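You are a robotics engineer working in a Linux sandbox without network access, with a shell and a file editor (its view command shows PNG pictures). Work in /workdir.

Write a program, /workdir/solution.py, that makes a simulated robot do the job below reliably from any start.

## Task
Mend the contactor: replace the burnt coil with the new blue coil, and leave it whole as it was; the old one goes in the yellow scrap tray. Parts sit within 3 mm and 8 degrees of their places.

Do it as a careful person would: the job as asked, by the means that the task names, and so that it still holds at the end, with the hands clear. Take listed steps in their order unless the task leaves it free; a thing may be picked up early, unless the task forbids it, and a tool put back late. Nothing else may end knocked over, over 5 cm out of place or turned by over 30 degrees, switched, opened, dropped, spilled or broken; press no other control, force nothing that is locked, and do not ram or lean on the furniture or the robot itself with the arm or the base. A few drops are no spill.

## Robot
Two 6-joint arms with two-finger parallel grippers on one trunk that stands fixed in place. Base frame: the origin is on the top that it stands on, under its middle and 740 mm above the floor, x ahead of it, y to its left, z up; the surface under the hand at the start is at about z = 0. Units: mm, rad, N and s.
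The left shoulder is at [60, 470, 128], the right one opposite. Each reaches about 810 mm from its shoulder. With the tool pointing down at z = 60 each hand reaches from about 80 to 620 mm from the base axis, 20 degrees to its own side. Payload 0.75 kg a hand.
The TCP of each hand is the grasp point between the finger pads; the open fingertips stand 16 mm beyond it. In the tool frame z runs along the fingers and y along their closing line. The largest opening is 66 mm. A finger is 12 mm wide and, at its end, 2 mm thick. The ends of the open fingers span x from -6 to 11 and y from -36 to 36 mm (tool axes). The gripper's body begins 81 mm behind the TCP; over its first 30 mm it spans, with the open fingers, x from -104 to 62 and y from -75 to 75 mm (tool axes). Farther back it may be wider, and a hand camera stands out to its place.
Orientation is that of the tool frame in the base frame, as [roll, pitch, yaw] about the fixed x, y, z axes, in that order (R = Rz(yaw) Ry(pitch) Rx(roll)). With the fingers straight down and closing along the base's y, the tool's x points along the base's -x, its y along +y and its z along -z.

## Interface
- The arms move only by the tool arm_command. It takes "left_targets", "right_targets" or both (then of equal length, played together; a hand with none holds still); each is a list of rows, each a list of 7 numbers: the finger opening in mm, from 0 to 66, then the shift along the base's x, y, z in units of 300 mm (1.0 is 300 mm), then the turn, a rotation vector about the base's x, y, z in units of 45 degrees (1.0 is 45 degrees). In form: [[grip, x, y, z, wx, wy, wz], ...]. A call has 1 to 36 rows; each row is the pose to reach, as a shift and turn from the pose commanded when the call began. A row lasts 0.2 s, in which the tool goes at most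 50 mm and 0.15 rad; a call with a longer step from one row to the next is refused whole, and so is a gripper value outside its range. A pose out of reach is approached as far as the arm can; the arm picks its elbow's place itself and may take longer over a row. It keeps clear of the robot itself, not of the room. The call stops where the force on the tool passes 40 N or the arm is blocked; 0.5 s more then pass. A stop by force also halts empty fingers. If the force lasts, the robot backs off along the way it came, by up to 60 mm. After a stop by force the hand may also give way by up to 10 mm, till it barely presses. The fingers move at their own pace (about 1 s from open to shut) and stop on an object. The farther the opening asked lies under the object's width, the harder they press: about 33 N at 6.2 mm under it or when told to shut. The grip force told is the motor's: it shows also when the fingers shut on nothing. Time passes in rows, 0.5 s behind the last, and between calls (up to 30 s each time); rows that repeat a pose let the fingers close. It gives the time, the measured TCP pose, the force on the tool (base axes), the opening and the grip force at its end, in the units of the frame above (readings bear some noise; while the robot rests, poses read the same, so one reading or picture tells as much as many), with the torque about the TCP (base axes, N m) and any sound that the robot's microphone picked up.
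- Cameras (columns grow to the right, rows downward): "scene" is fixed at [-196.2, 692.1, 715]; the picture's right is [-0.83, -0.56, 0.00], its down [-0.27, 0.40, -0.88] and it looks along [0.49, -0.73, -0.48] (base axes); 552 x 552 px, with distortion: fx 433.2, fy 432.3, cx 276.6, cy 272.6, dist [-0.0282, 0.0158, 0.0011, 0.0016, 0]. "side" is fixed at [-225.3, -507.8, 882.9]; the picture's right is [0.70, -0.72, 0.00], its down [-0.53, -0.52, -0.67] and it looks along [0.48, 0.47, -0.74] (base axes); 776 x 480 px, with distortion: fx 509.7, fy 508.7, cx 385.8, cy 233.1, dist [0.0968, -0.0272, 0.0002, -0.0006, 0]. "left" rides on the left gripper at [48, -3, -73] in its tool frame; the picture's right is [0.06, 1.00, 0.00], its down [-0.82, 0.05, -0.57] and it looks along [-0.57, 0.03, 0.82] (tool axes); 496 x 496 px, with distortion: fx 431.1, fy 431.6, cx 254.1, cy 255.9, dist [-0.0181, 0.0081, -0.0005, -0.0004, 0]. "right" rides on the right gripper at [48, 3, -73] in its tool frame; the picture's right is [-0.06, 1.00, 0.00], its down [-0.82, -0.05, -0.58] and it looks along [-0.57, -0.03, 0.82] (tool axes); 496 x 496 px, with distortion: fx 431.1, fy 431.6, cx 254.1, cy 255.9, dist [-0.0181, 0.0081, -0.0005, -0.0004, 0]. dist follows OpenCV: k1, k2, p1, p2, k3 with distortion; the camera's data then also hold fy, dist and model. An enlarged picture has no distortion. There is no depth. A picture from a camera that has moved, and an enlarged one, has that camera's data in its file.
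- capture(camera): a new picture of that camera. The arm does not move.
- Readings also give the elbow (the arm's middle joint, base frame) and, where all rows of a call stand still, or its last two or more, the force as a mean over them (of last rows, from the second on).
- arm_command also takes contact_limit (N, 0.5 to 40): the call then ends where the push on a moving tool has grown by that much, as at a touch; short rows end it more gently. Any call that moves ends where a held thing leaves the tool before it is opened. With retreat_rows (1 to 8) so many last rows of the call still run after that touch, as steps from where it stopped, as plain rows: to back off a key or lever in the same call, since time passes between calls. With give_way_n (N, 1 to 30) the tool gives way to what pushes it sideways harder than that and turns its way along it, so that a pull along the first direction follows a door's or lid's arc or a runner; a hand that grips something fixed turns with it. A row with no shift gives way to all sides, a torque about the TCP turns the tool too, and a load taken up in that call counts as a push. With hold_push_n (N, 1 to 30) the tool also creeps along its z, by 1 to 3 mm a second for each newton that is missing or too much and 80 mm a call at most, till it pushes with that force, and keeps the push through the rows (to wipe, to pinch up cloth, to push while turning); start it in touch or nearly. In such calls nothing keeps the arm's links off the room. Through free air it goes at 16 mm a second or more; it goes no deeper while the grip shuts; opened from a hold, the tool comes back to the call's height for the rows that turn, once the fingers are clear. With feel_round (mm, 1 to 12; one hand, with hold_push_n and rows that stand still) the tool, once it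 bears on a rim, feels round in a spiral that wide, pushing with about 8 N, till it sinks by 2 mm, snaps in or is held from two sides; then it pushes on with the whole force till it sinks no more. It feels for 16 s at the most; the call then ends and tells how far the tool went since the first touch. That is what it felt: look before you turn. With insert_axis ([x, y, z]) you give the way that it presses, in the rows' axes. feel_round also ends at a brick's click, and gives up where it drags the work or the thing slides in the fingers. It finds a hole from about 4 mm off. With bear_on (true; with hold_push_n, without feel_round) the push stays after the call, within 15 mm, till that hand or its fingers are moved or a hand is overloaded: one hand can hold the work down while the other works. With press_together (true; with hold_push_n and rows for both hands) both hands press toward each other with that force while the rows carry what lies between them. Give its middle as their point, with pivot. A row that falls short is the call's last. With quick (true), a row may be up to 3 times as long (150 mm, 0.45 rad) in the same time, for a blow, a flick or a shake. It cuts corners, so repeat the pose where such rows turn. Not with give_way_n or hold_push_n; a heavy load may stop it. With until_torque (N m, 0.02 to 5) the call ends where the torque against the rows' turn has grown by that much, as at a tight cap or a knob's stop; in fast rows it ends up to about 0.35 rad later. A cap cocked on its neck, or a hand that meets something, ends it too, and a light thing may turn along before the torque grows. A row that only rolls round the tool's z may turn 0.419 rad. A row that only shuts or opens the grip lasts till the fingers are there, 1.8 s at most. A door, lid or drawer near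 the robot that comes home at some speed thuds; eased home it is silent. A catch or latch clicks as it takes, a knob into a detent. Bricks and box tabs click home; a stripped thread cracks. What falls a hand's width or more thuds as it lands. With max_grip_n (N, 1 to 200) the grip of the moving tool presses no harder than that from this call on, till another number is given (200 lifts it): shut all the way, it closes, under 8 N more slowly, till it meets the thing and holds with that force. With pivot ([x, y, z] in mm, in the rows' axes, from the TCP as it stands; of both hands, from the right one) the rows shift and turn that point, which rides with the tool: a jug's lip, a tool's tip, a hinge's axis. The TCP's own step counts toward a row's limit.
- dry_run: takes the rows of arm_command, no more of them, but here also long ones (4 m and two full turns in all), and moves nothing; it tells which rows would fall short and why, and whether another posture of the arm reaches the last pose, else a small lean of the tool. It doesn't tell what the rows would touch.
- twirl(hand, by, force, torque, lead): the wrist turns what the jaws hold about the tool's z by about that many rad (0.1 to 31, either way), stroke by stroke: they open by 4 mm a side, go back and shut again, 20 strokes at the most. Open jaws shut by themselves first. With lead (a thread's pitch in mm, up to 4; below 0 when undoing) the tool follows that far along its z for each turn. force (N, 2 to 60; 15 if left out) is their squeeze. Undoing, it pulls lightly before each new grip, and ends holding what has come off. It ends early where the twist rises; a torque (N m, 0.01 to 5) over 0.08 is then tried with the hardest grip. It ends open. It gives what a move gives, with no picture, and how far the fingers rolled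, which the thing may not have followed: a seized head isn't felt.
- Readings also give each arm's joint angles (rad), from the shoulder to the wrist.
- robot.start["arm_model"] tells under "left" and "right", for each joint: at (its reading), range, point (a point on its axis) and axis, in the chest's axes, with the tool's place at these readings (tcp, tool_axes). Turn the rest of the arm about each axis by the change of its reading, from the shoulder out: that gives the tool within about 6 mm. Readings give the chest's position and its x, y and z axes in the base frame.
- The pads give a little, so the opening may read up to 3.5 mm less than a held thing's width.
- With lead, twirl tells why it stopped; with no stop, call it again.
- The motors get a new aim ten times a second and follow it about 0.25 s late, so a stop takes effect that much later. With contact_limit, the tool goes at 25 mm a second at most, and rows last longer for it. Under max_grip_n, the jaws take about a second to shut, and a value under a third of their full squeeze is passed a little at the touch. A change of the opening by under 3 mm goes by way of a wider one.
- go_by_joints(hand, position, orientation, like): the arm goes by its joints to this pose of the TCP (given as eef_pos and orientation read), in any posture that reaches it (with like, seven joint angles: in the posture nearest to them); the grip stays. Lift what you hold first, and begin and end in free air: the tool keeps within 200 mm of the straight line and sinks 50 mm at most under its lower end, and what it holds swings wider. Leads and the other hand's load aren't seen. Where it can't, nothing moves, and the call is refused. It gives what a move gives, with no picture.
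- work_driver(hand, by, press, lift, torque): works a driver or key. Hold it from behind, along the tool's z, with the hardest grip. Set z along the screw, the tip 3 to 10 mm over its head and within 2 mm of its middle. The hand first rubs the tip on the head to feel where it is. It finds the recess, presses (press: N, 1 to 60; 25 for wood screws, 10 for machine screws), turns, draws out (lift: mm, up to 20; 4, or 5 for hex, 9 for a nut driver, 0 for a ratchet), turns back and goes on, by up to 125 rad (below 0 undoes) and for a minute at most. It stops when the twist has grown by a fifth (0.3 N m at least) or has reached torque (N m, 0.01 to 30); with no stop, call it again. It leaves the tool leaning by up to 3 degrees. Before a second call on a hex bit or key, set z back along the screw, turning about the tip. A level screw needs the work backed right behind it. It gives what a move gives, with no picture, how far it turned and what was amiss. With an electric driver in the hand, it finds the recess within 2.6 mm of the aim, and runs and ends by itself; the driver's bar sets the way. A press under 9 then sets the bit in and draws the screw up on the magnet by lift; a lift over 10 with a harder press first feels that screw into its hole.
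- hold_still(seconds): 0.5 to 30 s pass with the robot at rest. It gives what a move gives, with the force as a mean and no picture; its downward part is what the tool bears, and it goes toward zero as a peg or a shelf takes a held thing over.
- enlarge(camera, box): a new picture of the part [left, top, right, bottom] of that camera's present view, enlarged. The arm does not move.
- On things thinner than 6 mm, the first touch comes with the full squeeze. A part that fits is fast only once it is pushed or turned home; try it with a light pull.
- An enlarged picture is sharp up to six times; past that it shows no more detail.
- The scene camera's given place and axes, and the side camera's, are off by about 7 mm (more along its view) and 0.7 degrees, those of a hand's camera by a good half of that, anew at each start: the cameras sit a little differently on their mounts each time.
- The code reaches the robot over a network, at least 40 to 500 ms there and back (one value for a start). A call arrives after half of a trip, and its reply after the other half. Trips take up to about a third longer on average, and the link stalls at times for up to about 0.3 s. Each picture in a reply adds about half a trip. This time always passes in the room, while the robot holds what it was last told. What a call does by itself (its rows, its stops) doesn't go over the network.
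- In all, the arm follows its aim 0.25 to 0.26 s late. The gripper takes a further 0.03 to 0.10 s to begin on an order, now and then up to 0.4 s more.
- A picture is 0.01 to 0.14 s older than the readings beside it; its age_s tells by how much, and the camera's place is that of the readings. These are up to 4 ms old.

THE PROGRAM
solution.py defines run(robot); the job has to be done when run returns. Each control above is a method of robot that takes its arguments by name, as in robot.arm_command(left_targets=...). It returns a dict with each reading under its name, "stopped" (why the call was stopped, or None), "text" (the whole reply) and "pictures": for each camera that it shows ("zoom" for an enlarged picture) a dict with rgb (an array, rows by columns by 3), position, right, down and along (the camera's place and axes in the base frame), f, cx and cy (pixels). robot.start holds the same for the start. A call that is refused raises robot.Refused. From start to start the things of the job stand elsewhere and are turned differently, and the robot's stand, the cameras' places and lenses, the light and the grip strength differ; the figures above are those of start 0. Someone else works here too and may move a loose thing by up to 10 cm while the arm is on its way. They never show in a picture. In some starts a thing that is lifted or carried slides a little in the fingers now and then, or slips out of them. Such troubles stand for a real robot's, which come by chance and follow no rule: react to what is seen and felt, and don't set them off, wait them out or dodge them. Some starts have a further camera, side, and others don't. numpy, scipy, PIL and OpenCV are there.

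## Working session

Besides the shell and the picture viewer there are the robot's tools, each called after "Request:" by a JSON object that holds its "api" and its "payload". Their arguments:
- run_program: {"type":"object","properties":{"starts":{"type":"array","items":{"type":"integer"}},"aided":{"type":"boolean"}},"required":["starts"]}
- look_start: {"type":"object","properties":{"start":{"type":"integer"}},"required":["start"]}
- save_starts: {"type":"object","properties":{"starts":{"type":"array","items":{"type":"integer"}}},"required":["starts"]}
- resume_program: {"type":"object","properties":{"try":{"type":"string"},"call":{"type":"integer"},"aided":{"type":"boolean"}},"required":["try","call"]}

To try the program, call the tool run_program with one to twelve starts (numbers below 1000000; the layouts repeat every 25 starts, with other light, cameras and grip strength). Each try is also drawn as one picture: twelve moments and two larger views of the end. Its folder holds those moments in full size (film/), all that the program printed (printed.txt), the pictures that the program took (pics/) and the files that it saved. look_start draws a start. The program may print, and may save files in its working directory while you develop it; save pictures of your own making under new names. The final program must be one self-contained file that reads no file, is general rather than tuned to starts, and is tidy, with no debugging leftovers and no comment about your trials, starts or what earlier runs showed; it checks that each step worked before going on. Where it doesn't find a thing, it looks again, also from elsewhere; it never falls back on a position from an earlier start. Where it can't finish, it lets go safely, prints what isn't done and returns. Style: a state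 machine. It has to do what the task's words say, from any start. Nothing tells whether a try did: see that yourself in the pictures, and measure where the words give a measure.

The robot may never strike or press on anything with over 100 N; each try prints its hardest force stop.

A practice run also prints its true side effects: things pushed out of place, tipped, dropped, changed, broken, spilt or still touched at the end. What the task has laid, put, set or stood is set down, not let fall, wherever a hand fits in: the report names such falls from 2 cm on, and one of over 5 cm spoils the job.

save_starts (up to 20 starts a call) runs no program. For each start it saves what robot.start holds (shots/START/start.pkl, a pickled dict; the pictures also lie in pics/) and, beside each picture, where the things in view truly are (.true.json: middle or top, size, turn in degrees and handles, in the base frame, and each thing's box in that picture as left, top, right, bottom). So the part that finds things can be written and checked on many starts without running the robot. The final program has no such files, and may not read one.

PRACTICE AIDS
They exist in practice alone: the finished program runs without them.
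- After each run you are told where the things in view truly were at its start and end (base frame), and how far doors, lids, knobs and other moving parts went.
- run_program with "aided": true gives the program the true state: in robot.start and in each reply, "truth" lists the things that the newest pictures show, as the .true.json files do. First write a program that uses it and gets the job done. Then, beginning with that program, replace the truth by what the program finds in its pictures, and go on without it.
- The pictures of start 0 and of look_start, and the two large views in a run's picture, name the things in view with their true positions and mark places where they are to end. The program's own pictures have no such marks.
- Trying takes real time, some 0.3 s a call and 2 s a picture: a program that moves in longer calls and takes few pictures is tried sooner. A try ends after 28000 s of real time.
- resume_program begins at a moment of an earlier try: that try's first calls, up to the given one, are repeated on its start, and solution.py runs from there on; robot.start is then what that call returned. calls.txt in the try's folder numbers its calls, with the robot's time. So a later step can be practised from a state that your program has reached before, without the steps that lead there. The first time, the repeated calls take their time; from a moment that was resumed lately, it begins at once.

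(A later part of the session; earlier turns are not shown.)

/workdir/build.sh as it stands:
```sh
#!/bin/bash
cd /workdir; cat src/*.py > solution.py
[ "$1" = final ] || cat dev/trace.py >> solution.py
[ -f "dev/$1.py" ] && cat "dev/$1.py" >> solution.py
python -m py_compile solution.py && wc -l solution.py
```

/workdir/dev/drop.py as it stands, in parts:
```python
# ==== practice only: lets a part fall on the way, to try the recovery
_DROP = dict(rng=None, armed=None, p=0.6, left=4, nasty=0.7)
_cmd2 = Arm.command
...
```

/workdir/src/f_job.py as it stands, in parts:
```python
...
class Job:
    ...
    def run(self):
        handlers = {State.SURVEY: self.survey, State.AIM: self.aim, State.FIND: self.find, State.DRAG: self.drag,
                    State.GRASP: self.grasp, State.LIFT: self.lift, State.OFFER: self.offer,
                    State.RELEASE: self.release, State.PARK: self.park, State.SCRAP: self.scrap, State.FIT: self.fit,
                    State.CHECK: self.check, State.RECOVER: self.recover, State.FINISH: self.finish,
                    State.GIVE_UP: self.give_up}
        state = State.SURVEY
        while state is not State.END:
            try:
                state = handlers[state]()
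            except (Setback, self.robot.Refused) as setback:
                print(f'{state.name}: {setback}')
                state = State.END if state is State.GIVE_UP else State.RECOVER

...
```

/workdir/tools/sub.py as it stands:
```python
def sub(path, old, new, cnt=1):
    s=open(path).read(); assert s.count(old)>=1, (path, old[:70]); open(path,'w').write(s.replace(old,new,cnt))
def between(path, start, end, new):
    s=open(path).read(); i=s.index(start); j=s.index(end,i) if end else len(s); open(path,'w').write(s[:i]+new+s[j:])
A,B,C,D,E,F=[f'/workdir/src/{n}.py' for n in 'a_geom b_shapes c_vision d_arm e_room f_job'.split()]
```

Request:
{"api": "run_program", "payload": {"starts": [117,118,119,120,121,122,123,124,125,126,127,128], "aided": true}}

```text
start 117: the program ran to its end; ended at 387 s after 275 calls; force stops 0; side effects: none; picture: runs/035_start117/film.png
truly, at the start (base frame, mm): new blue coil middle [120.0, 114.0, 13.0], turned 95.0 degrees; white coil retainer middle [250.0, -20.0, 51.0], turned -90.0 degrees; grey arc cover middle [250.0, -20.0, 90.0], turned -90.0 degrees; burnt coil middle [250.0, -20.0, 33.0], turned -90.0 degrees; scrap tray top [186.0, -230.0, 4.0], turned -56.0 degrees; leaflet middle [522.0, -36.0, 133.0], turned -87.0 degrees; yellow scrap tray middle [186.0, -230.0, 15.0], turned -56.0 degrees; clear fuse cover middle [320.0, 260.0, 18.0], turned -90.0 degrees; green fuse middle [220.0, 275.0, 15.0], turned -90.0 degrees; clear fuse cover middle [320.0, 320.0, 18.0], turned -90.0 degrees; insulating tape middle [495.0, -350.0, 10.0], turned 90.0 degrees; red fuse middle [220.0, 321.0, 15.0], turned -90.0 degrees; clear fuse cover middle [320.0, 380.0, 18.0], turned -90.0 degrees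; green fuse middle [220.0, 367.0, 15.0], turned -90.0 degrees
truly, at the end (base frame, mm): new blue coil middle [250.0, -20.0, 33.0], turned 89.0 degrees; white coil retainer middle [250.0, -19.0, 51.0], turned -90.0 degrees; grey arc cover middle [250.0, -20.0, 90.0], turned -90.0 degrees; burnt coil middle [188.0, -230.0, 17.0], turned -86.0 degrees; scrap tray top [186.0, -230.0, 4.0], turned -56.0 degrees; clear fuse cover middle [320.0, 380.0, 18.0], turned -90.0 degrees; clear fuse cover middle [320.0, 320.0, 18.0], turned -90.0 degrees; green fuse middle [220.0, 367.0, 15.0], turned -90.0 degrees; red fuse middle [220.0, 321.0, 15.0], turned -90.0 degrees; clear fuse cover middle [320.0, 260.0, 18.0], turned -90.0 degrees; green fuse middle [220.0, 275.0, 15.0], turned -90.0 degrees; insulating tape middle [495.0, -350.0, 10.0], turned 90.0 degrees; yellow scrap tray middle [186.0, -230.0, 15.0], turned -56.0 degrees; leaflet middle [553.0, 560.0, 133.0], turned -90.0 degrees; marker pen middle [595.0, -420.0, 9.0], turned 115.0 degrees; leaflet middle [522.0, -36.0, 133.0], turned -87.0 degrees
The contactor is mended and the burnt coil lies in the scrap tray.

start 118: the program ran to its end; ended at 354 s after 289 calls; force stops 0; side effects: none; picture: runs/035_start118/film.png
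truly, at the start (base frame, mm): new blue coil middle [238.0, 76.0, 13.0], turned -6.0 degrees; white coil retainer middle [250.0, -70.0, 51.0], turned -90.0 degrees; red armature middle [250.0, -70.0, 72.0], turned -90.0 degrees; grey arc cover middle [250.0, -70.0, 90.0], turned -90.0 degrees; burnt coil middle [250.0, -70.0, 33.0], turned -90.0 degrees; scrap tray top [246.0, -267.0, 4.0], turned -69.0 degrees; leaflet middle [554.0, 510.0, 133.0], turned -90.0 degrees; yellow scrap tray middle [246.0, -267.0, 15.0], turned -69.0 degrees; clear fuse cover middle [320.0, 330.0, 18.0], turned -90.0 degrees; leaflet middle [519.0, -54.0, 133.0], turned -76.0 degrees; clear fuse cover middle [320.0, 270.0, 18.0], turned -90.0 degrees; insulating tape middle [495.0, -400.0, 10.0], turned 90.0 degrees; green fuse middle [220.0, 317.0, 15.0], turned -90.0 degrees; red fuse middle [220.0, 271.0, 15.0], turned -90.0 degrees; clear fuse cover middle [320.0, 210.0, 18.0], turned -90.0 degrees; green fuse middle [220.0, 225.0, 15.0], turned -90.0 degrees
truly, at the end (base frame, mm): new blue coil middle [250.0, -70.0, 33.0], turned -90.0 degrees; white coil retainer middle [249.0, -70.0, 51.0], turned -90.0 degrees; red armature middle [250.0, -70.0, 72.0], turned -90.0 degrees; grey arc cover middle [250.0, -70.0, 90.0], turned -90.0 degrees; burnt coil middle [247.0, -268.0, 17.0], turned -100.0 degrees; scrap tray top [246.0, -267.0, 4.0], turned -69.0 degrees; clear fuse cover middle [320.0, 330.0, 18.0], turned -90.0 degrees; clear fuse cover middle [320.0, 270.0, 18.0], turned -90.0 degrees; green fuse middle [220.0, 317.0, 15.0], turned -90.0 degrees; red fuse middle [220.0, 271.0, 15.0], turned -90.0 degrees; yellow scrap tray middle [246.0, -267.0, 15.0], turned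 -69.0 degrees; clear fuse cover middle [320.0, 210.0, 18.0], turned -90.0 degrees; insulating tape middle [495.0, -400.0, 10.0], turned 90.0 degrees; leaflet middle [554.0, 510.0, 133.0], turned -90.0 degrees; green fuse middle [220.0, 225.0, 15.0], turned -90.0 degrees; marker pen middle [595.0, -470.0, 9.0], turned 115.0 degrees
The contactor is mended and the burnt coil lies in the scrap tray.

start 119: the program ran to its end; ended at 341 s after 281 calls; force stops 0; side effects: none; picture: runs/035_start119/film.png
truly, at the start (base frame, mm): new blue coil middle [322.0, 28.0, 13.0], turned -26.0 degrees; white coil retainer middle [250.0, -70.0, 51.0], turned -90.0 degrees; red armature middle [250.0, -70.0, 72.0], turned -90.0 degrees; grey arc cover middle [250.0, -70.0, 90.0], turned -90.0 degrees; burnt coil middle [250.0, -70.0, 33.0], turned -90.0 degrees; scrap tray top [265.0, -266.0, 4.0], turned -85.0 degrees; leaflet middle [522.0, -33.0, 133.0], turned -96.0 degrees; clear fuse cover middle [320.0, 210.0, 18.0], turned -90.0 degrees; green fuse middle [220.0, 225.0, 15.0], turned -90.0 degrees; yellow scrap tray middle [265.0, -266.0, 15.0], turned -85.0 degrees; clear fuse cover middle [320.0, 270.0, 18.0], turned -90.0 degrees; red fuse middle [220.0, 271.0, 15.0], turned -90.0 degrees; green fuse middle [220.0, 317.0, 15.0], turned -90.0 degrees; clear fuse cover middle [320.0, 330.0, 18.0], turned -90.0 degrees; insulating tape middle [495.0, -400.0, 10.0], turned 90.0 degrees
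truly, at the end (base frame, mm): new blue coil middle [250.0, -70.0, 33.0], turned 90.0 degrees; white coil retainer middle [250.0, -70.0, 51.0], turned -90.0 degrees; red armature middle [251.0, -70.0, 72.0], turned -90.0 degrees; grey arc cover middle [250.0, -70.0, 90.0], turned -90.0 degrees; burnt coil middle [266.0, -268.0, 17.0], turned -115.0 degrees; scrap tray top [265.0, -266.0, 4.0], turned -85.0 degrees; clear fuse cover middle [320.0, 330.0, 18.0], turned -90.0 degrees; green fuse middle [220.0, 317.0, 15.0], turned -90.0 degrees; clear fuse cover middle [320.0, 270.0, 18.0], turned -90.0 degrees; red fuse middle [220.0, 271.0, 15.0], turned -90.0 degrees; yellow scrap tray middle [265.0, -266.0, 15.0], turned -85.0 degrees; clear fuse cover middle [320.0, 210.0, 18.0], turned -90.0 degrees; green fuse middle [220.0, 225.0, 15.0], turned -90.0 degrees; insulating tape middle [495.0, -400.0, 10.0], turned 90.0 degrees; leaflet middle [554.0, 510.0, 133.0], turned -90.0 degrees; marker pen middle [595.0, -470.0, 9.0], turned 115.0 degrees
GRASP: the retainer is no longer under the hand
The contactor is mended and the burnt coil lies in the scrap tray.

start 120: the program ran to its end; ended at 448 s after 263 calls; force stops 0; side effects: none; picture: runs/035_start120/film.png
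truly, at the start (base frame, mm): new blue coil middle [113.0, -78.0, 13.0], turned 61.0 degrees; white coil retainer middle [250.0, -120.0, 51.0], turned -90.0 degrees; grey arc cover middle [250.0, -120.0, 90.0], turned -90.0 degrees; burnt coil middle [250.0, -120.0, 33.0], turned -90.0 degrees; scrap tray top [298.0, -316.0, 4.0], turned -67.0 degrees; leaflet middle [554.0, 460.0, 133.0], turned -90.0 degrees; yellow scrap tray middle [298.0, -316.0, 15.0], turned -67.0 degrees; clear fuse cover middle [320.0, 280.0, 18.0], turned -90.0 degrees; insulating tape middle [495.0, -450.0, 10.0], turned 90.0 degrees; clear fuse cover middle [320.0, 220.0, 18.0], turned -90.0 degrees; green fuse middle [220.0, 267.0, 15.0], turned -90.0 degrees; red fuse middle [220.0, 221.0, 15.0], turned -90.0 degrees; clear fuse cover middle [320.0, 160.0, 18.0], turned -90.0 degrees; marker pen middle [595.0, -520.0, 9.0], turned 115.0 degrees; green fuse middle [220.0, 175.0, 15.0], turned -90.0 degrees
truly, at the end (base frame, mm): new blue coil middle [249.0, -120.0, 33.0], turned 90.0 degrees; white coil retainer middle [250.0, -119.0, 51.0], turned -90.0 degrees; grey arc cover middle [250.0, -120.0, 90.0], turned -90.0 degrees; burnt coil middle [301.0, -317.0, 17.0], turned -127.0 degrees; scrap tray top [298.0, -316.0, 4.0], turned -67.0 degrees; clear fuse cover middle [320.0, 280.0, 18.0], turned -90.0 degrees; yellow scrap tray middle [298.0, -316.0, 15.0], turned -67.0 degrees; green fuse middle [220.0, 267.0, 15.0], turned -90.0 degrees; clear fuse cover middle [320.0, 220.0, 18.0], turned -90.0 degrees; leaflet middle [554.0, 460.0, 133.0], turned -90.0 degrees; red fuse middle [220.0, 221.0, 15.0], turned -90.0 degrees; insulating tape middle [495.0, -450.0, 10.0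], turned 90.0 degrees; clear fuse cover middle [320.0, 160.0, 18.0], turned -90.0 degrees; green fuse middle [220.0, 175.0, 15.0], turned -90.0 degrees; marker pen middle [595.0, -520.0, 9.0], turned 115.0 degrees; leaflet middle [527.0, -37.0, 133.0], turned -84.0 degrees
GRASP: the retainer is no longer under the hand
The contactor is mended and the burnt coil lies in the scrap tray.

start 121: the program ran to its end; ended at 436 s after 270 calls; force stops 0; side effects: none; picture: runs/035_start121/film.png
truly, at the start (base frame, mm): new blue coil middle [233.0, 137.0, 13.0], turned 46.0 degrees; white coil retainer middle [250.0, -70.0, 51.0], turned -90.0 degrees; red armature middle [250.0, -70.0, 72.0], turned -90.0 degrees; grey arc cover middle [250.0, -70.0, 90.0], turned -90.0 degrees; burnt coil middle [250.0, -70.0, 33.0], turned -90.0 degrees; scrap tray top [220.0, -257.0, 4.0], turned -104.0 degrees; leaflet middle [482.0, 39.0, 133.0], turned -95.0 degrees; yellow scrap tray middle [220.0, -257.0, 15.0], turned -104.0 degrees; clear fuse cover middle [320.0, 210.0, 18.0], turned -90.0 degrees; green fuse middle [220.0, 225.0, 15.0], turned -90.0 degrees; clear fuse cover middle [320.0, 270.0, 18.0], turned -90.0 degrees; red fuse middle [220.0, 271.0, 15.0], turned -90.0 degrees; insulating tape middle [495.0, -400.0, 10.0], turned 90.0 degrees; green fuse middle [220.0, 317.0, 15.0], turned -90.0 degrees; clear fuse cover middle [320.0, 330.0, 18.0], turned -90.0 degrees; marker pen middle [595.0, -470.0, 9.0], turned 115.0 degrees
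truly, at the end (base frame, mm): new blue coil middle [251.0, -69.0, 33.0], turned 90.0 degrees; white coil retainer middle [251.0, -69.0, 51.0], turned -90.0 degrees; red armature middle [251.0, -68.0, 72.0], turned -90.0 degrees; grey arc cover middle [250.0, -70.0, 90.0], turned -90.0 degrees; burnt coil middle [224.0, -257.0, 17.0], turned -103.0 degrees; scrap tray top [220.0, -257.0, 4.0], turned -104.0 degrees; clear fuse cover middle [320.0, 330.0, 18.0], turned -90.0 degrees; clear fuse cover middle [320.0, 270.0, 18.0], turned -90.0 degrees; green fuse middle [220.0, 317.0, 15.0], turned -90.0 degrees; red fuse middle [220.0, 271.0, 15.0], turned -90.0 degrees; insulating tape middle [495.0, -400.0, 10.0], turned 90.0 degrees; yellow scrap tray middle [220.0, -257.0, 15.0], turned -104.0 degrees; leaflet middle [554.0, 510.0, 133.0], turned -90.0 degrees; clear fuse cover middle [320.0, 210.0, 18.0], turned -90.0 degrees; green fuse middle [220.0, 225.0, 15.0], turned -90.0 degrees; marker pen middle [595.0, -470.0, 9.0], turned 115.0 degrees
The contactor is mended and the burnt coil lies in the scrap tray.

start 122: the program ran to its end; ended at 351 s after 270 calls; force stops 0; side effects: none; picture: runs/035_start122/film.png
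truly, at the start (base frame, mm): new blue coil middle [207.0, 131.0, 13.0], turned -137.0 degrees; white coil retainer middle [250.0, -70.0, 51.0], turned -90.0 degrees; grey arc cover middle [250.0, -70.0, 90.0], turned -90.0 degrees; burnt coil middle [250.0, -70.0, 33.0], turned -90.0 degrees; scrap tray top [223.0, -230.0, 4.0], turned -77.0 degrees; leaflet middle [446.0, -109.0, 133.0], turned -92.0 degrees; clear fuse cover middle [320.0, 210.0, 18.0], turned -90.0 degrees; yellow scrap tray middle [223.0, -230.0, 15.0], turned -77.0 degrees; insulating tape middle [495.0, -400.0, 10.0], turned 90.0 degrees; green fuse middle [220.0, 225.0, 15.0], turned -90.0 degrees; clear fuse cover middle [320.0, 270.0, 18.0], turned -90.0 degrees; red fuse middle [220.0, 271.0, 15.0], turned -90.0 degrees; clear fuse cover middle [320.0, 330.0, 18.0], turned -90.0 degrees; marker pen middle [595.0, -470.0, 9.0], turned 115.0 degrees; green fuse middle [220.0, 317.0, 15.0], turned -90.0 degrees
truly, at the end (base frame, mm): new blue coil middle [250.0, -70.0, 33.0], turned -90.0 degrees; white coil retainer middle [251.0, -69.0, 51.0], turned -90.0 degrees; red armature middle [250.0, -69.0, 72.0], turned -90.0 degrees; grey arc cover middle [250.0, -70.0, 90.0], turned -90.0 degrees; burnt coil middle [223.0, -228.0, 17.0], turned -107.0 degrees; scrap tray top [223.0, -230.0, 4.0], turned -77.0 degrees; clear fuse cover middle [320.0, 330.0, 18.0], turned -90.0 degrees; green fuse middle [220.0, 317.0, 15.0], turned -90.0 degrees; clear fuse cover middle [320.0, 270.0, 18.0], turned -90.0 degrees; red fuse middle [220.0, 271.0, 15.0], turned -90.0 degrees; clear fuse cover middle [320.0, 210.0, 18.0], turned -90.0 degrees; green fuse middle [220.0, 225.0, 15.0], turned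 -90.0 degrees; insulating tape middle [495.0, -400.0, 10.0], turned 90.0 degrees; yellow scrap tray middle [223.0, -230.0, 15.0], turned -77.0 degrees; leaflet middle [554.0, 510.0, 133.0], turned -90.0 degrees; leaflet middle [446.0, -109.0, 133.0], turned -92.0 degrees
The contactor is mended and the burnt coil lies in the scrap tray.

start 123: the program ran to its end; ended at 336 s after 259 calls; force stops 0; side effects: none; picture: runs/035_start123/film.png
truly, at the start (base frame, mm): new blue coil middle [75.0, 68.0, 13.0], turned -67.0 degrees; white coil retainer middle [250.0, -70.0, 51.0], turned -90.0 degrees; red armature middle [250.0, -70.0, 72.0], turned -90.0 degrees; grey arc cover middle [250.0, -70.0, 90.0], turned -90.0 degrees; burnt coil middle [250.0, -70.0, 33.0], turned -90.0 degrees; scrap tray top [214.0, -290.0, 4.0], turned -63.0 degrees; leaflet middle [439.0, -54.0, 133.0], turned -88.0 degrees; clear fuse cover middle [320.0, 210.0, 18.0], turned -90.0 degrees; green fuse middle [220.0, 225.0, 15.0], turned -90.0 degrees; yellow scrap tray middle [214.0, -290.0, 15.0], turned -63.0 degrees; insulating tape middle [495.0, -400.0, 10.0], turned 90.0 degrees; clear fuse cover middle [320.0, 270.0, 18.0], turned -90.0 degrees; red fuse middle [220.0, 271.0, 15.0], turned -90.0 degrees; green fuse middle [220.0, 317.0, 15.0], turned -90.0 degrees; clear fuse cover middle [320.0, 330.0, 18.0], turned -90.0 degrees; marker pen middle [595.0, -470.0, 9.0], turned 115.0 degrees
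truly, at the end (base frame, mm): new blue coil middle [250.0, -70.0, 33.0], turned -90.0 degrees; white coil retainer middle [251.0, -69.0, 51.0], turned -90.0 degrees; red armature middle [250.0, -70.0, 72.0], turned -90.0 degrees; grey arc cover middle [250.0, -70.0, 90.0], turned -90.0 degrees; burnt coil middle [214.0, -290.0, 17.0], turned -92.0 degrees; scrap tray top [214.0, -290.0, 4.0], turned -63.0 degrees; clear fuse cover middle [320.0, 330.0, 18.0], turned -90.0 degrees; green fuse middle [220.0, 317.0, 15.0], turned -90.0 degrees; clear fuse cover middle [320.0, 270.0, 18.0], turned -90.0 degrees; red fuse middle [220.0, 271.0, 15.0], turned -90.0 degrees; yellow scrap tray middle [214.0, -290.0, 15.0], turned -63.0 degrees; clear fuse cover middle [320.0, 210.0, 18.0], turned -90.0 degrees; insulating tape middle [495.0, -400.0, 10.0], turned 90.0 degrees; green fuse middle [220.0, 225.0, 15.0], turned -90.0 degrees; leaflet middle [554.0, 510.0, 133.0], turned -90.0 degrees; marker pen middle [595.0, -470.0, 9.0], turned 115.0 degrees
The contactor is mended and the burnt coil lies in the scrap tray.

start 124: the program ran to its end; ended at 325 s after 262 calls; force stops 0; side effects: none; picture: runs/035_start124/film.png
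truly, at the start (base frame, mm): new blue coil middle [275.0, 62.0, 13.0], turned -173.0 degrees; white coil retainer middle [250.0, -70.0, 51.0], turned -90.0 degrees; red armature middle [250.0, -70.0, 72.0], turned -90.0 degrees; grey arc cover middle [250.0, -70.0, 90.0], turned -90.0 degrees; burnt coil middle [250.0, -70.0, 33.0], turned -90.0 degrees; scrap tray top [276.0, -241.0, 4.0], turned -78.0 degrees; yellow scrap tray middle [276.0, -241.0, 15.0], turned -78.0 degrees; clear fuse cover middle [320.0, 210.0, 18.0], turned -90.0 degrees; leaflet middle [533.0, 16.0, 133.0], turned -74.0 degrees; green fuse middle [220.0, 225.0, 15.0], turned -90.0 degrees; clear fuse cover middle [320.0, 270.0, 18.0], turned -90.0 degrees; red fuse middle [220.0, 271.0, 15.0], turned -90.0 degrees; insulating tape middle [495.0, -400.0, 10.0], turned 90.0 degrees; green fuse middle [220.0, 317.0, 15.0], turned -90.0 degrees; clear fuse cover middle [320.0, 330.0, 18.0], turned -90.0 degrees; marker pen middle [595.0, -470.0, 9.0], turned 115.0 degrees
truly, at the end (base frame, mm): new blue coil middle [250.0, -69.0, 33.0], turned 90.0 degrees; white coil retainer middle [250.0, -69.0, 51.0], turned -90.0 degrees; red armature middle [250.0, -70.0, 72.0], turned -90.0 degrees; grey arc cover middle [250.0, -70.0, 90.0], turned -90.0 degrees; burnt coil middle [277.0, -242.0, 17.0], turned -109.0 degrees; scrap tray top [276.0, -241.0, 4.0], turned -78.0 degrees; clear fuse cover middle [320.0, 330.0, 18.0], turned -90.0 degrees; green fuse middle [220.0, 317.0, 15.0], turned -90.0 degrees; clear fuse cover middle [320.0, 270.0, 18.0], turned -90.0 degrees; red fuse middle [220.0, 271.0, 15.0], turned -90.0 degrees; yellow scrap tray middle [276.0, -241.0, 15.0], turned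 -78.0 degrees; clear fuse cover middle [320.0, 210.0, 18.0], turned -90.0 degrees; green fuse middle [220.0, 225.0, 15.0], turned -90.0 degrees; insulating tape middle [495.0, -400.0, 10.0], turned 90.0 degrees; leaflet middle [554.0, 510.0, 133.0], turned -90.0 degrees; marker pen middle [595.0, -470.0, 9.0], turned 115.0 degrees
The contactor is mended and the burnt coil lies in the scrap tray.

start 125: the program ran to its end; ended at 392 s after 244 calls; force stops 0; side effects: none; picture: runs/035_start125/film.png
truly, at the start (base frame, mm): new blue coil middle [359.0, -128.0, 13.0], turned 43.0 degrees; white coil retainer middle [250.0, -70.0, 51.0], turned -90.0 degrees; grey arc cover middle [250.0, -70.0, 90.0], turned -90.0 degrees; burnt coil middle [250.0, -70.0, 33.0], turned -90.0 degrees; scrap tray top [130.0, -291.0, 4.0], turned -55.0 degrees; clear fuse cover middle [320.0, 330.0, 18.0], turned -90.0 degrees; leaflet middle [554.0, 510.0, 133.0], turned -90.0 degrees; green fuse middle [220.0, 317.0, 15.0], turned -90.0 degrees; clear fuse cover middle [320.0, 270.0, 18.0], turned -90.0 degrees; insulating tape middle [495.0, -400.0, 10.0], turned 90.0 degrees; red fuse middle [220.0, 271.0, 15.0], turned -90.0 degrees; yellow scrap tray middle [130.0, -291.0, 15.0], turned -55.0 degrees; clear fuse cover middle [320.0, 210.0, 18.0], turned -90.0 degrees; green fuse middle [220.0, 225.0, 15.0], turned -90.0 degrees; marker pen middle [595.0, -470.0, 9.0], turned 115.0 degrees
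truly, at the end (base frame, mm): new blue coil middle [251.0, -69.0, 33.0], turned 90.0 degrees; white coil retainer middle [250.0, -69.0, 51.0], turned -90.0 degrees; grey arc cover middle [250.0, -70.0, 90.0], turned -90.0 degrees; burnt coil middle [129.0, -290.0, 17.0], turned -85.0 degrees; scrap tray top [130.0, -291.0, 4.0], turned -55.0 degrees; clear fuse cover middle [320.0, 330.0, 18.0], turned -90.0 degrees; green fuse middle [220.0, 317.0, 15.0], turned -90.0 degrees; clear fuse cover middle [320.0, 270.0, 18.0], turned -90.0 degrees; red fuse middle [220.0, 271.0, 15.0], turned -90.0 degrees; clear fuse cover middle [320.0, 210.0, 18.0], turned -90.0 degrees; green fuse middle [220.0, 225.0, 15.0], turned -90.0 degrees; insulating tape middle [495.0, -400.0, 10.0], turned 90.0 degrees; leaflet middle [554.0, 510.0, 133.0], turned -90.0 degrees; yellow scrap tray middle [130.0, -291.0, 15.0], turned -55.0 degrees; marker pen middle [595.0, -470.0, 9.0], turned 115.0 degrees; leaflet middle [553.0, -125.0, 133.0], turned -100.0 degrees
The contactor is mended and the burnt coil lies in the scrap tray.

start 126: the program ran to its end; ended at 282 s after 235 calls; force stops 0; side effects: none; picture: runs/035_start126/film.png
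truly, at the start (base frame, mm): new blue coil middle [109.0, 4.0, 13.0], turned -176.0 degrees; white coil retainer middle [250.0, -70.0, 51.0], turned -90.0 degrees; red armature middle [250.0, -70.0, 72.0], turned -90.0 degrees; grey arc cover middle [250.0, -70.0, 90.0], turned -90.0 degrees; burnt coil middle [250.0, -70.0, 33.0], turned -90.0 degrees; scrap tray top [200.0, -255.0, 4.0], turned -92.0 degrees; yellow scrap tray middle [200.0, -255.0, 15.0], turned -92.0 degrees; leaflet middle [516.0, -31.0, 133.0], turned -82.0 degrees; clear fuse cover middle [320.0, 210.0, 18.0], turned -90.0 degrees; green fuse middle [220.0, 225.0, 15.0], turned -90.0 degrees; insulating tape middle [495.0, -400.0, 10.0], turned 90.0 degrees; clear fuse cover middle [320.0, 270.0, 18.0], turned -90.0 degrees; red fuse middle [220.0, 271.0, 15.0], turned -90.0 degrees; green fuse middle [220.0, 317.0, 15.0], turned -90.0 degrees; clear fuse cover middle [320.0, 330.0, 18.0], turned -90.0 degrees; marker pen middle [595.0, -470.0, 9.0], turned 115.0 degrees
truly, at the end (base frame, mm): new blue coil middle [250.0, -70.0, 33.0], turned -90.0 degrees; white coil retainer middle [250.0, -70.0, 51.0], turned -90.0 degrees; red armature middle [251.0, -71.0, 72.0], turned -90.0 degrees; grey arc cover middle [250.0, -70.0, 90.0], turned -90.0 degrees; burnt coil middle [200.0, -257.0, 17.0], turned -92.0 degrees; scrap tray top [200.0, -255.0, 4.0], turned -92.0 degrees; clear fuse cover middle [320.0, 330.0, 18.0], turned -90.0 degrees; green fuse middle [220.0, 317.0, 15.0], turned -90.0 degrees; clear fuse cover middle [320.0, 270.0, 18.0], turned -90.0 degrees; red fuse middle [220.0, 271.0, 15.0], turned -90.0 degrees; clear fuse cover middle [320.0, 210.0, 18.0], turned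 -90.0 degrees; yellow scrap tray middle [200.0, -255.0, 15.0], turned -92.0 degrees; insulating tape middle [495.0, -400.0, 10.0], turned 90.0 degrees; green fuse middle [220.0, 225.0, 15.0], turned -90.0 degrees; leaflet middle [554.0, 510.0, 133.0], turned -90.0 degrees; marker pen middle [595.0, -470.0, 9.0], turned 115.0 degrees
The contactor is mended and the burnt coil lies in the scrap tray.

start 127: the program ran to its end; ended at 364 s after 276 calls; force stops 0; side effects: none; picture: runs/035_start127/film.png
truly, at the start (base frame, mm): new blue coil middle [236.0, 95.0, 13.0], turned -149.0 degrees; white coil retainer middle [250.0, -70.0, 51.0], turned -90.0 degrees; red armature middle [250.0, -70.0, 72.0], turned -90.0 degrees; grey arc cover middle [250.0, -70.0, 90.0], turned -90.0 degrees; burnt coil middle [250.0, -70.0, 33.0], turned -90.0 degrees; scrap tray top [202.0, -289.0, 4.0], turned -69.0 degrees; leaflet middle [476.0, -80.0, 133.0], turned -94.0 degrees; clear fuse cover middle [320.0, 210.0, 18.0], turned -90.0 degrees; green fuse middle [220.0, 225.0, 15.0], turned -90.0 degrees; clear fuse cover middle [320.0, 270.0, 18.0], turned -90.0 degrees; yellow scrap tray middle [202.0, -289.0, 15.0], turned -69.0 degrees; red fuse middle [220.0, 271.0, 15.0], turned -90.0 degrees; green fuse middle [220.0, 317.0, 15.0], turned -90.0 degrees; clear fuse cover middle [320.0, 330.0, 18.0], turned -90.0 degrees; insulating tape middle [495.0, -400.0, 10.0], turned 90.0 degrees
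truly, at the end (base frame, mm): new blue coil middle [250.0, -70.0, 33.0], turned -90.0 degrees; white coil retainer middle [250.0, -69.0, 51.0], turned -90.0 degrees; red armature middle [250.0, -69.0, 72.0], turned -90.0 degrees; grey arc cover middle [250.0, -70.0, 90.0], turned -90.0 degrees; burnt coil middle [204.0, -290.0, 17.0], turned -98.0 degrees; scrap tray top [202.0, -289.0, 4.0], turned -69.0 degrees; clear fuse cover middle [320.0, 330.0, 18.0], turned -90.0 degrees; clear fuse cover middle [320.0, 270.0, 18.0], turned -90.0 degrees; green fuse middle [220.0, 317.0, 15.0], turned -90.0 degrees; red fuse middle [220.0, 271.0, 15.0], turned -90.0 degrees; yellow scrap tray middle [202.0, -289.0, 15.0], turned -69.0 degrees; insulating tape middle [495.0, -400.0, 10.0], turned 90.0 degrees; clear fuse cover middle [320.0, 210.0, 18.0], turned -90.0 degrees; leaflet middle [554.0, 510.0, 133.0], turned -90.0 degrees; green fuse middle [220.0, 225.0, 15.0], turned -90.0 degrees; marker pen middle [595.0, -470.0, 9.0], turned 115.0 degrees
The contactor is mended and the burnt coil lies in the scrap tray.

start 128: the program ran to its end; ended at 400 s after 258 calls; force stops 0; side effects: none; picture: runs/035_start128/film.png
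truly, at the start (base frame, mm): new blue coil middle [120.0, -16.0, 13.0], turned 7.0 degrees; white coil retainer middle [250.0, -70.0, 51.0], turned -90.0 degrees; red armature middle [250.0, -70.0, 72.0], turned -90.0 degrees; grey arc cover middle [250.0, -70.0, 90.0], turned -90.0 degrees; burnt coil middle [250.0, -70.0, 33.0], turned -90.0 degrees; scrap tray top [163.0, -217.0, 4.0], turned -113.0 degrees; leaflet middle [515.0, -15.0, 133.0], turned -79.0 degrees; insulating tape middle [495.0, -400.0, 10.0], turned 90.0 degrees; clear fuse cover middle [320.0, 210.0, 18.0], turned -90.0 degrees; green fuse middle [220.0, 225.0, 15.0], turned -90.0 degrees; clear fuse cover middle [320.0, 270.0, 18.0], turned -90.0 degrees; marker pen middle [595.0, -470.0, 9.0], turned 115.0 degrees; red fuse middle [220.0, 271.0, 15.0], turned -90.0 degrees; yellow scrap tray middle [163.0, -217.0, 15.0], turned -113.0 degrees; green fuse middle [220.0, 317.0, 15.0], turned -90.0 degrees; clear fuse cover middle [320.0, 330.0, 18.0], turned -90.0 degrees
truly, at the end (base frame, mm): new blue coil middle [249.0, -70.0, 33.0], turned 90.0 degrees; white coil retainer middle [249.0, -70.0, 51.0], turned -90.0 degrees; red armature middle [250.0, -69.0, 72.0], turned -90.0 degrees; grey arc cover middle [250.0, -70.0, 90.0], turned -90.0 degrees; burnt coil middle [163.0, -215.0, 17.0], turned -83.0 degrees; scrap tray top [163.0, -217.0, 4.0], turned -113.0 degrees; clear fuse cover middle [320.0, 330.0, 18.0], turned -90.0 degrees; green fuse middle [220.0, 317.0, 15.0], turned -90.0 degrees; clear fuse cover middle [320.0, 270.0, 18.0], turned -90.0 degrees; red fuse middle [220.0, 271.0, 15.0], turned -90.0 degrees; clear fuse cover middle [320.0, 210.0, 18.0], turned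 -90.0 degrees; insulating tape middle [495.0, -400.0, 10.0], turned 90.0 degrees; green fuse middle [220.0, 225.0, 15.0], turned -90.0 degrees; leaflet middle [554.0, 510.0, 133.0], turned -90.0 degrees; yellow scrap tray middle [163.0, -217.0, 15.0], turned -113.0 degrees; marker pen middle [595.0, -470.0, 9.0], turned 115.0 degrees
FIT: the armature slipped out of the fingers
FIT: the arc cover slipped out of the fingers
The contactor is mended and the burnt coil lies in the scrap tray.
```

```bash
cd /workdir; sed -i 's/nasty=0.7/nasty=0.1/' dev/drop.py; python - <<'E'
import sys; sys.path.insert(0,'tools')
from sub import *
sub(F,"except (Setback, self.robot.Refused) as setback:","except (Setback, self.robot.Refused, ValueError, cv2.error) as setback:")
E
sed -i 's/except Exception as e: _say(.!!., repr(e)); raise/except Exception as e: _say("!!", repr(e), "" if isinstance(e, (Setback, self.robot.Refused)) else _tb.format_exc()); raise/' dev/trace.py; grep -n '"!!"' dev/trace.py; ./build.sh drop
```

```text
79:        except Exception as e: _say("!!", repr(e), "" if isinstance(e, (Setback, self.robot.Refused)) else _tb.format_exc()); raise
2050 solution.py
```

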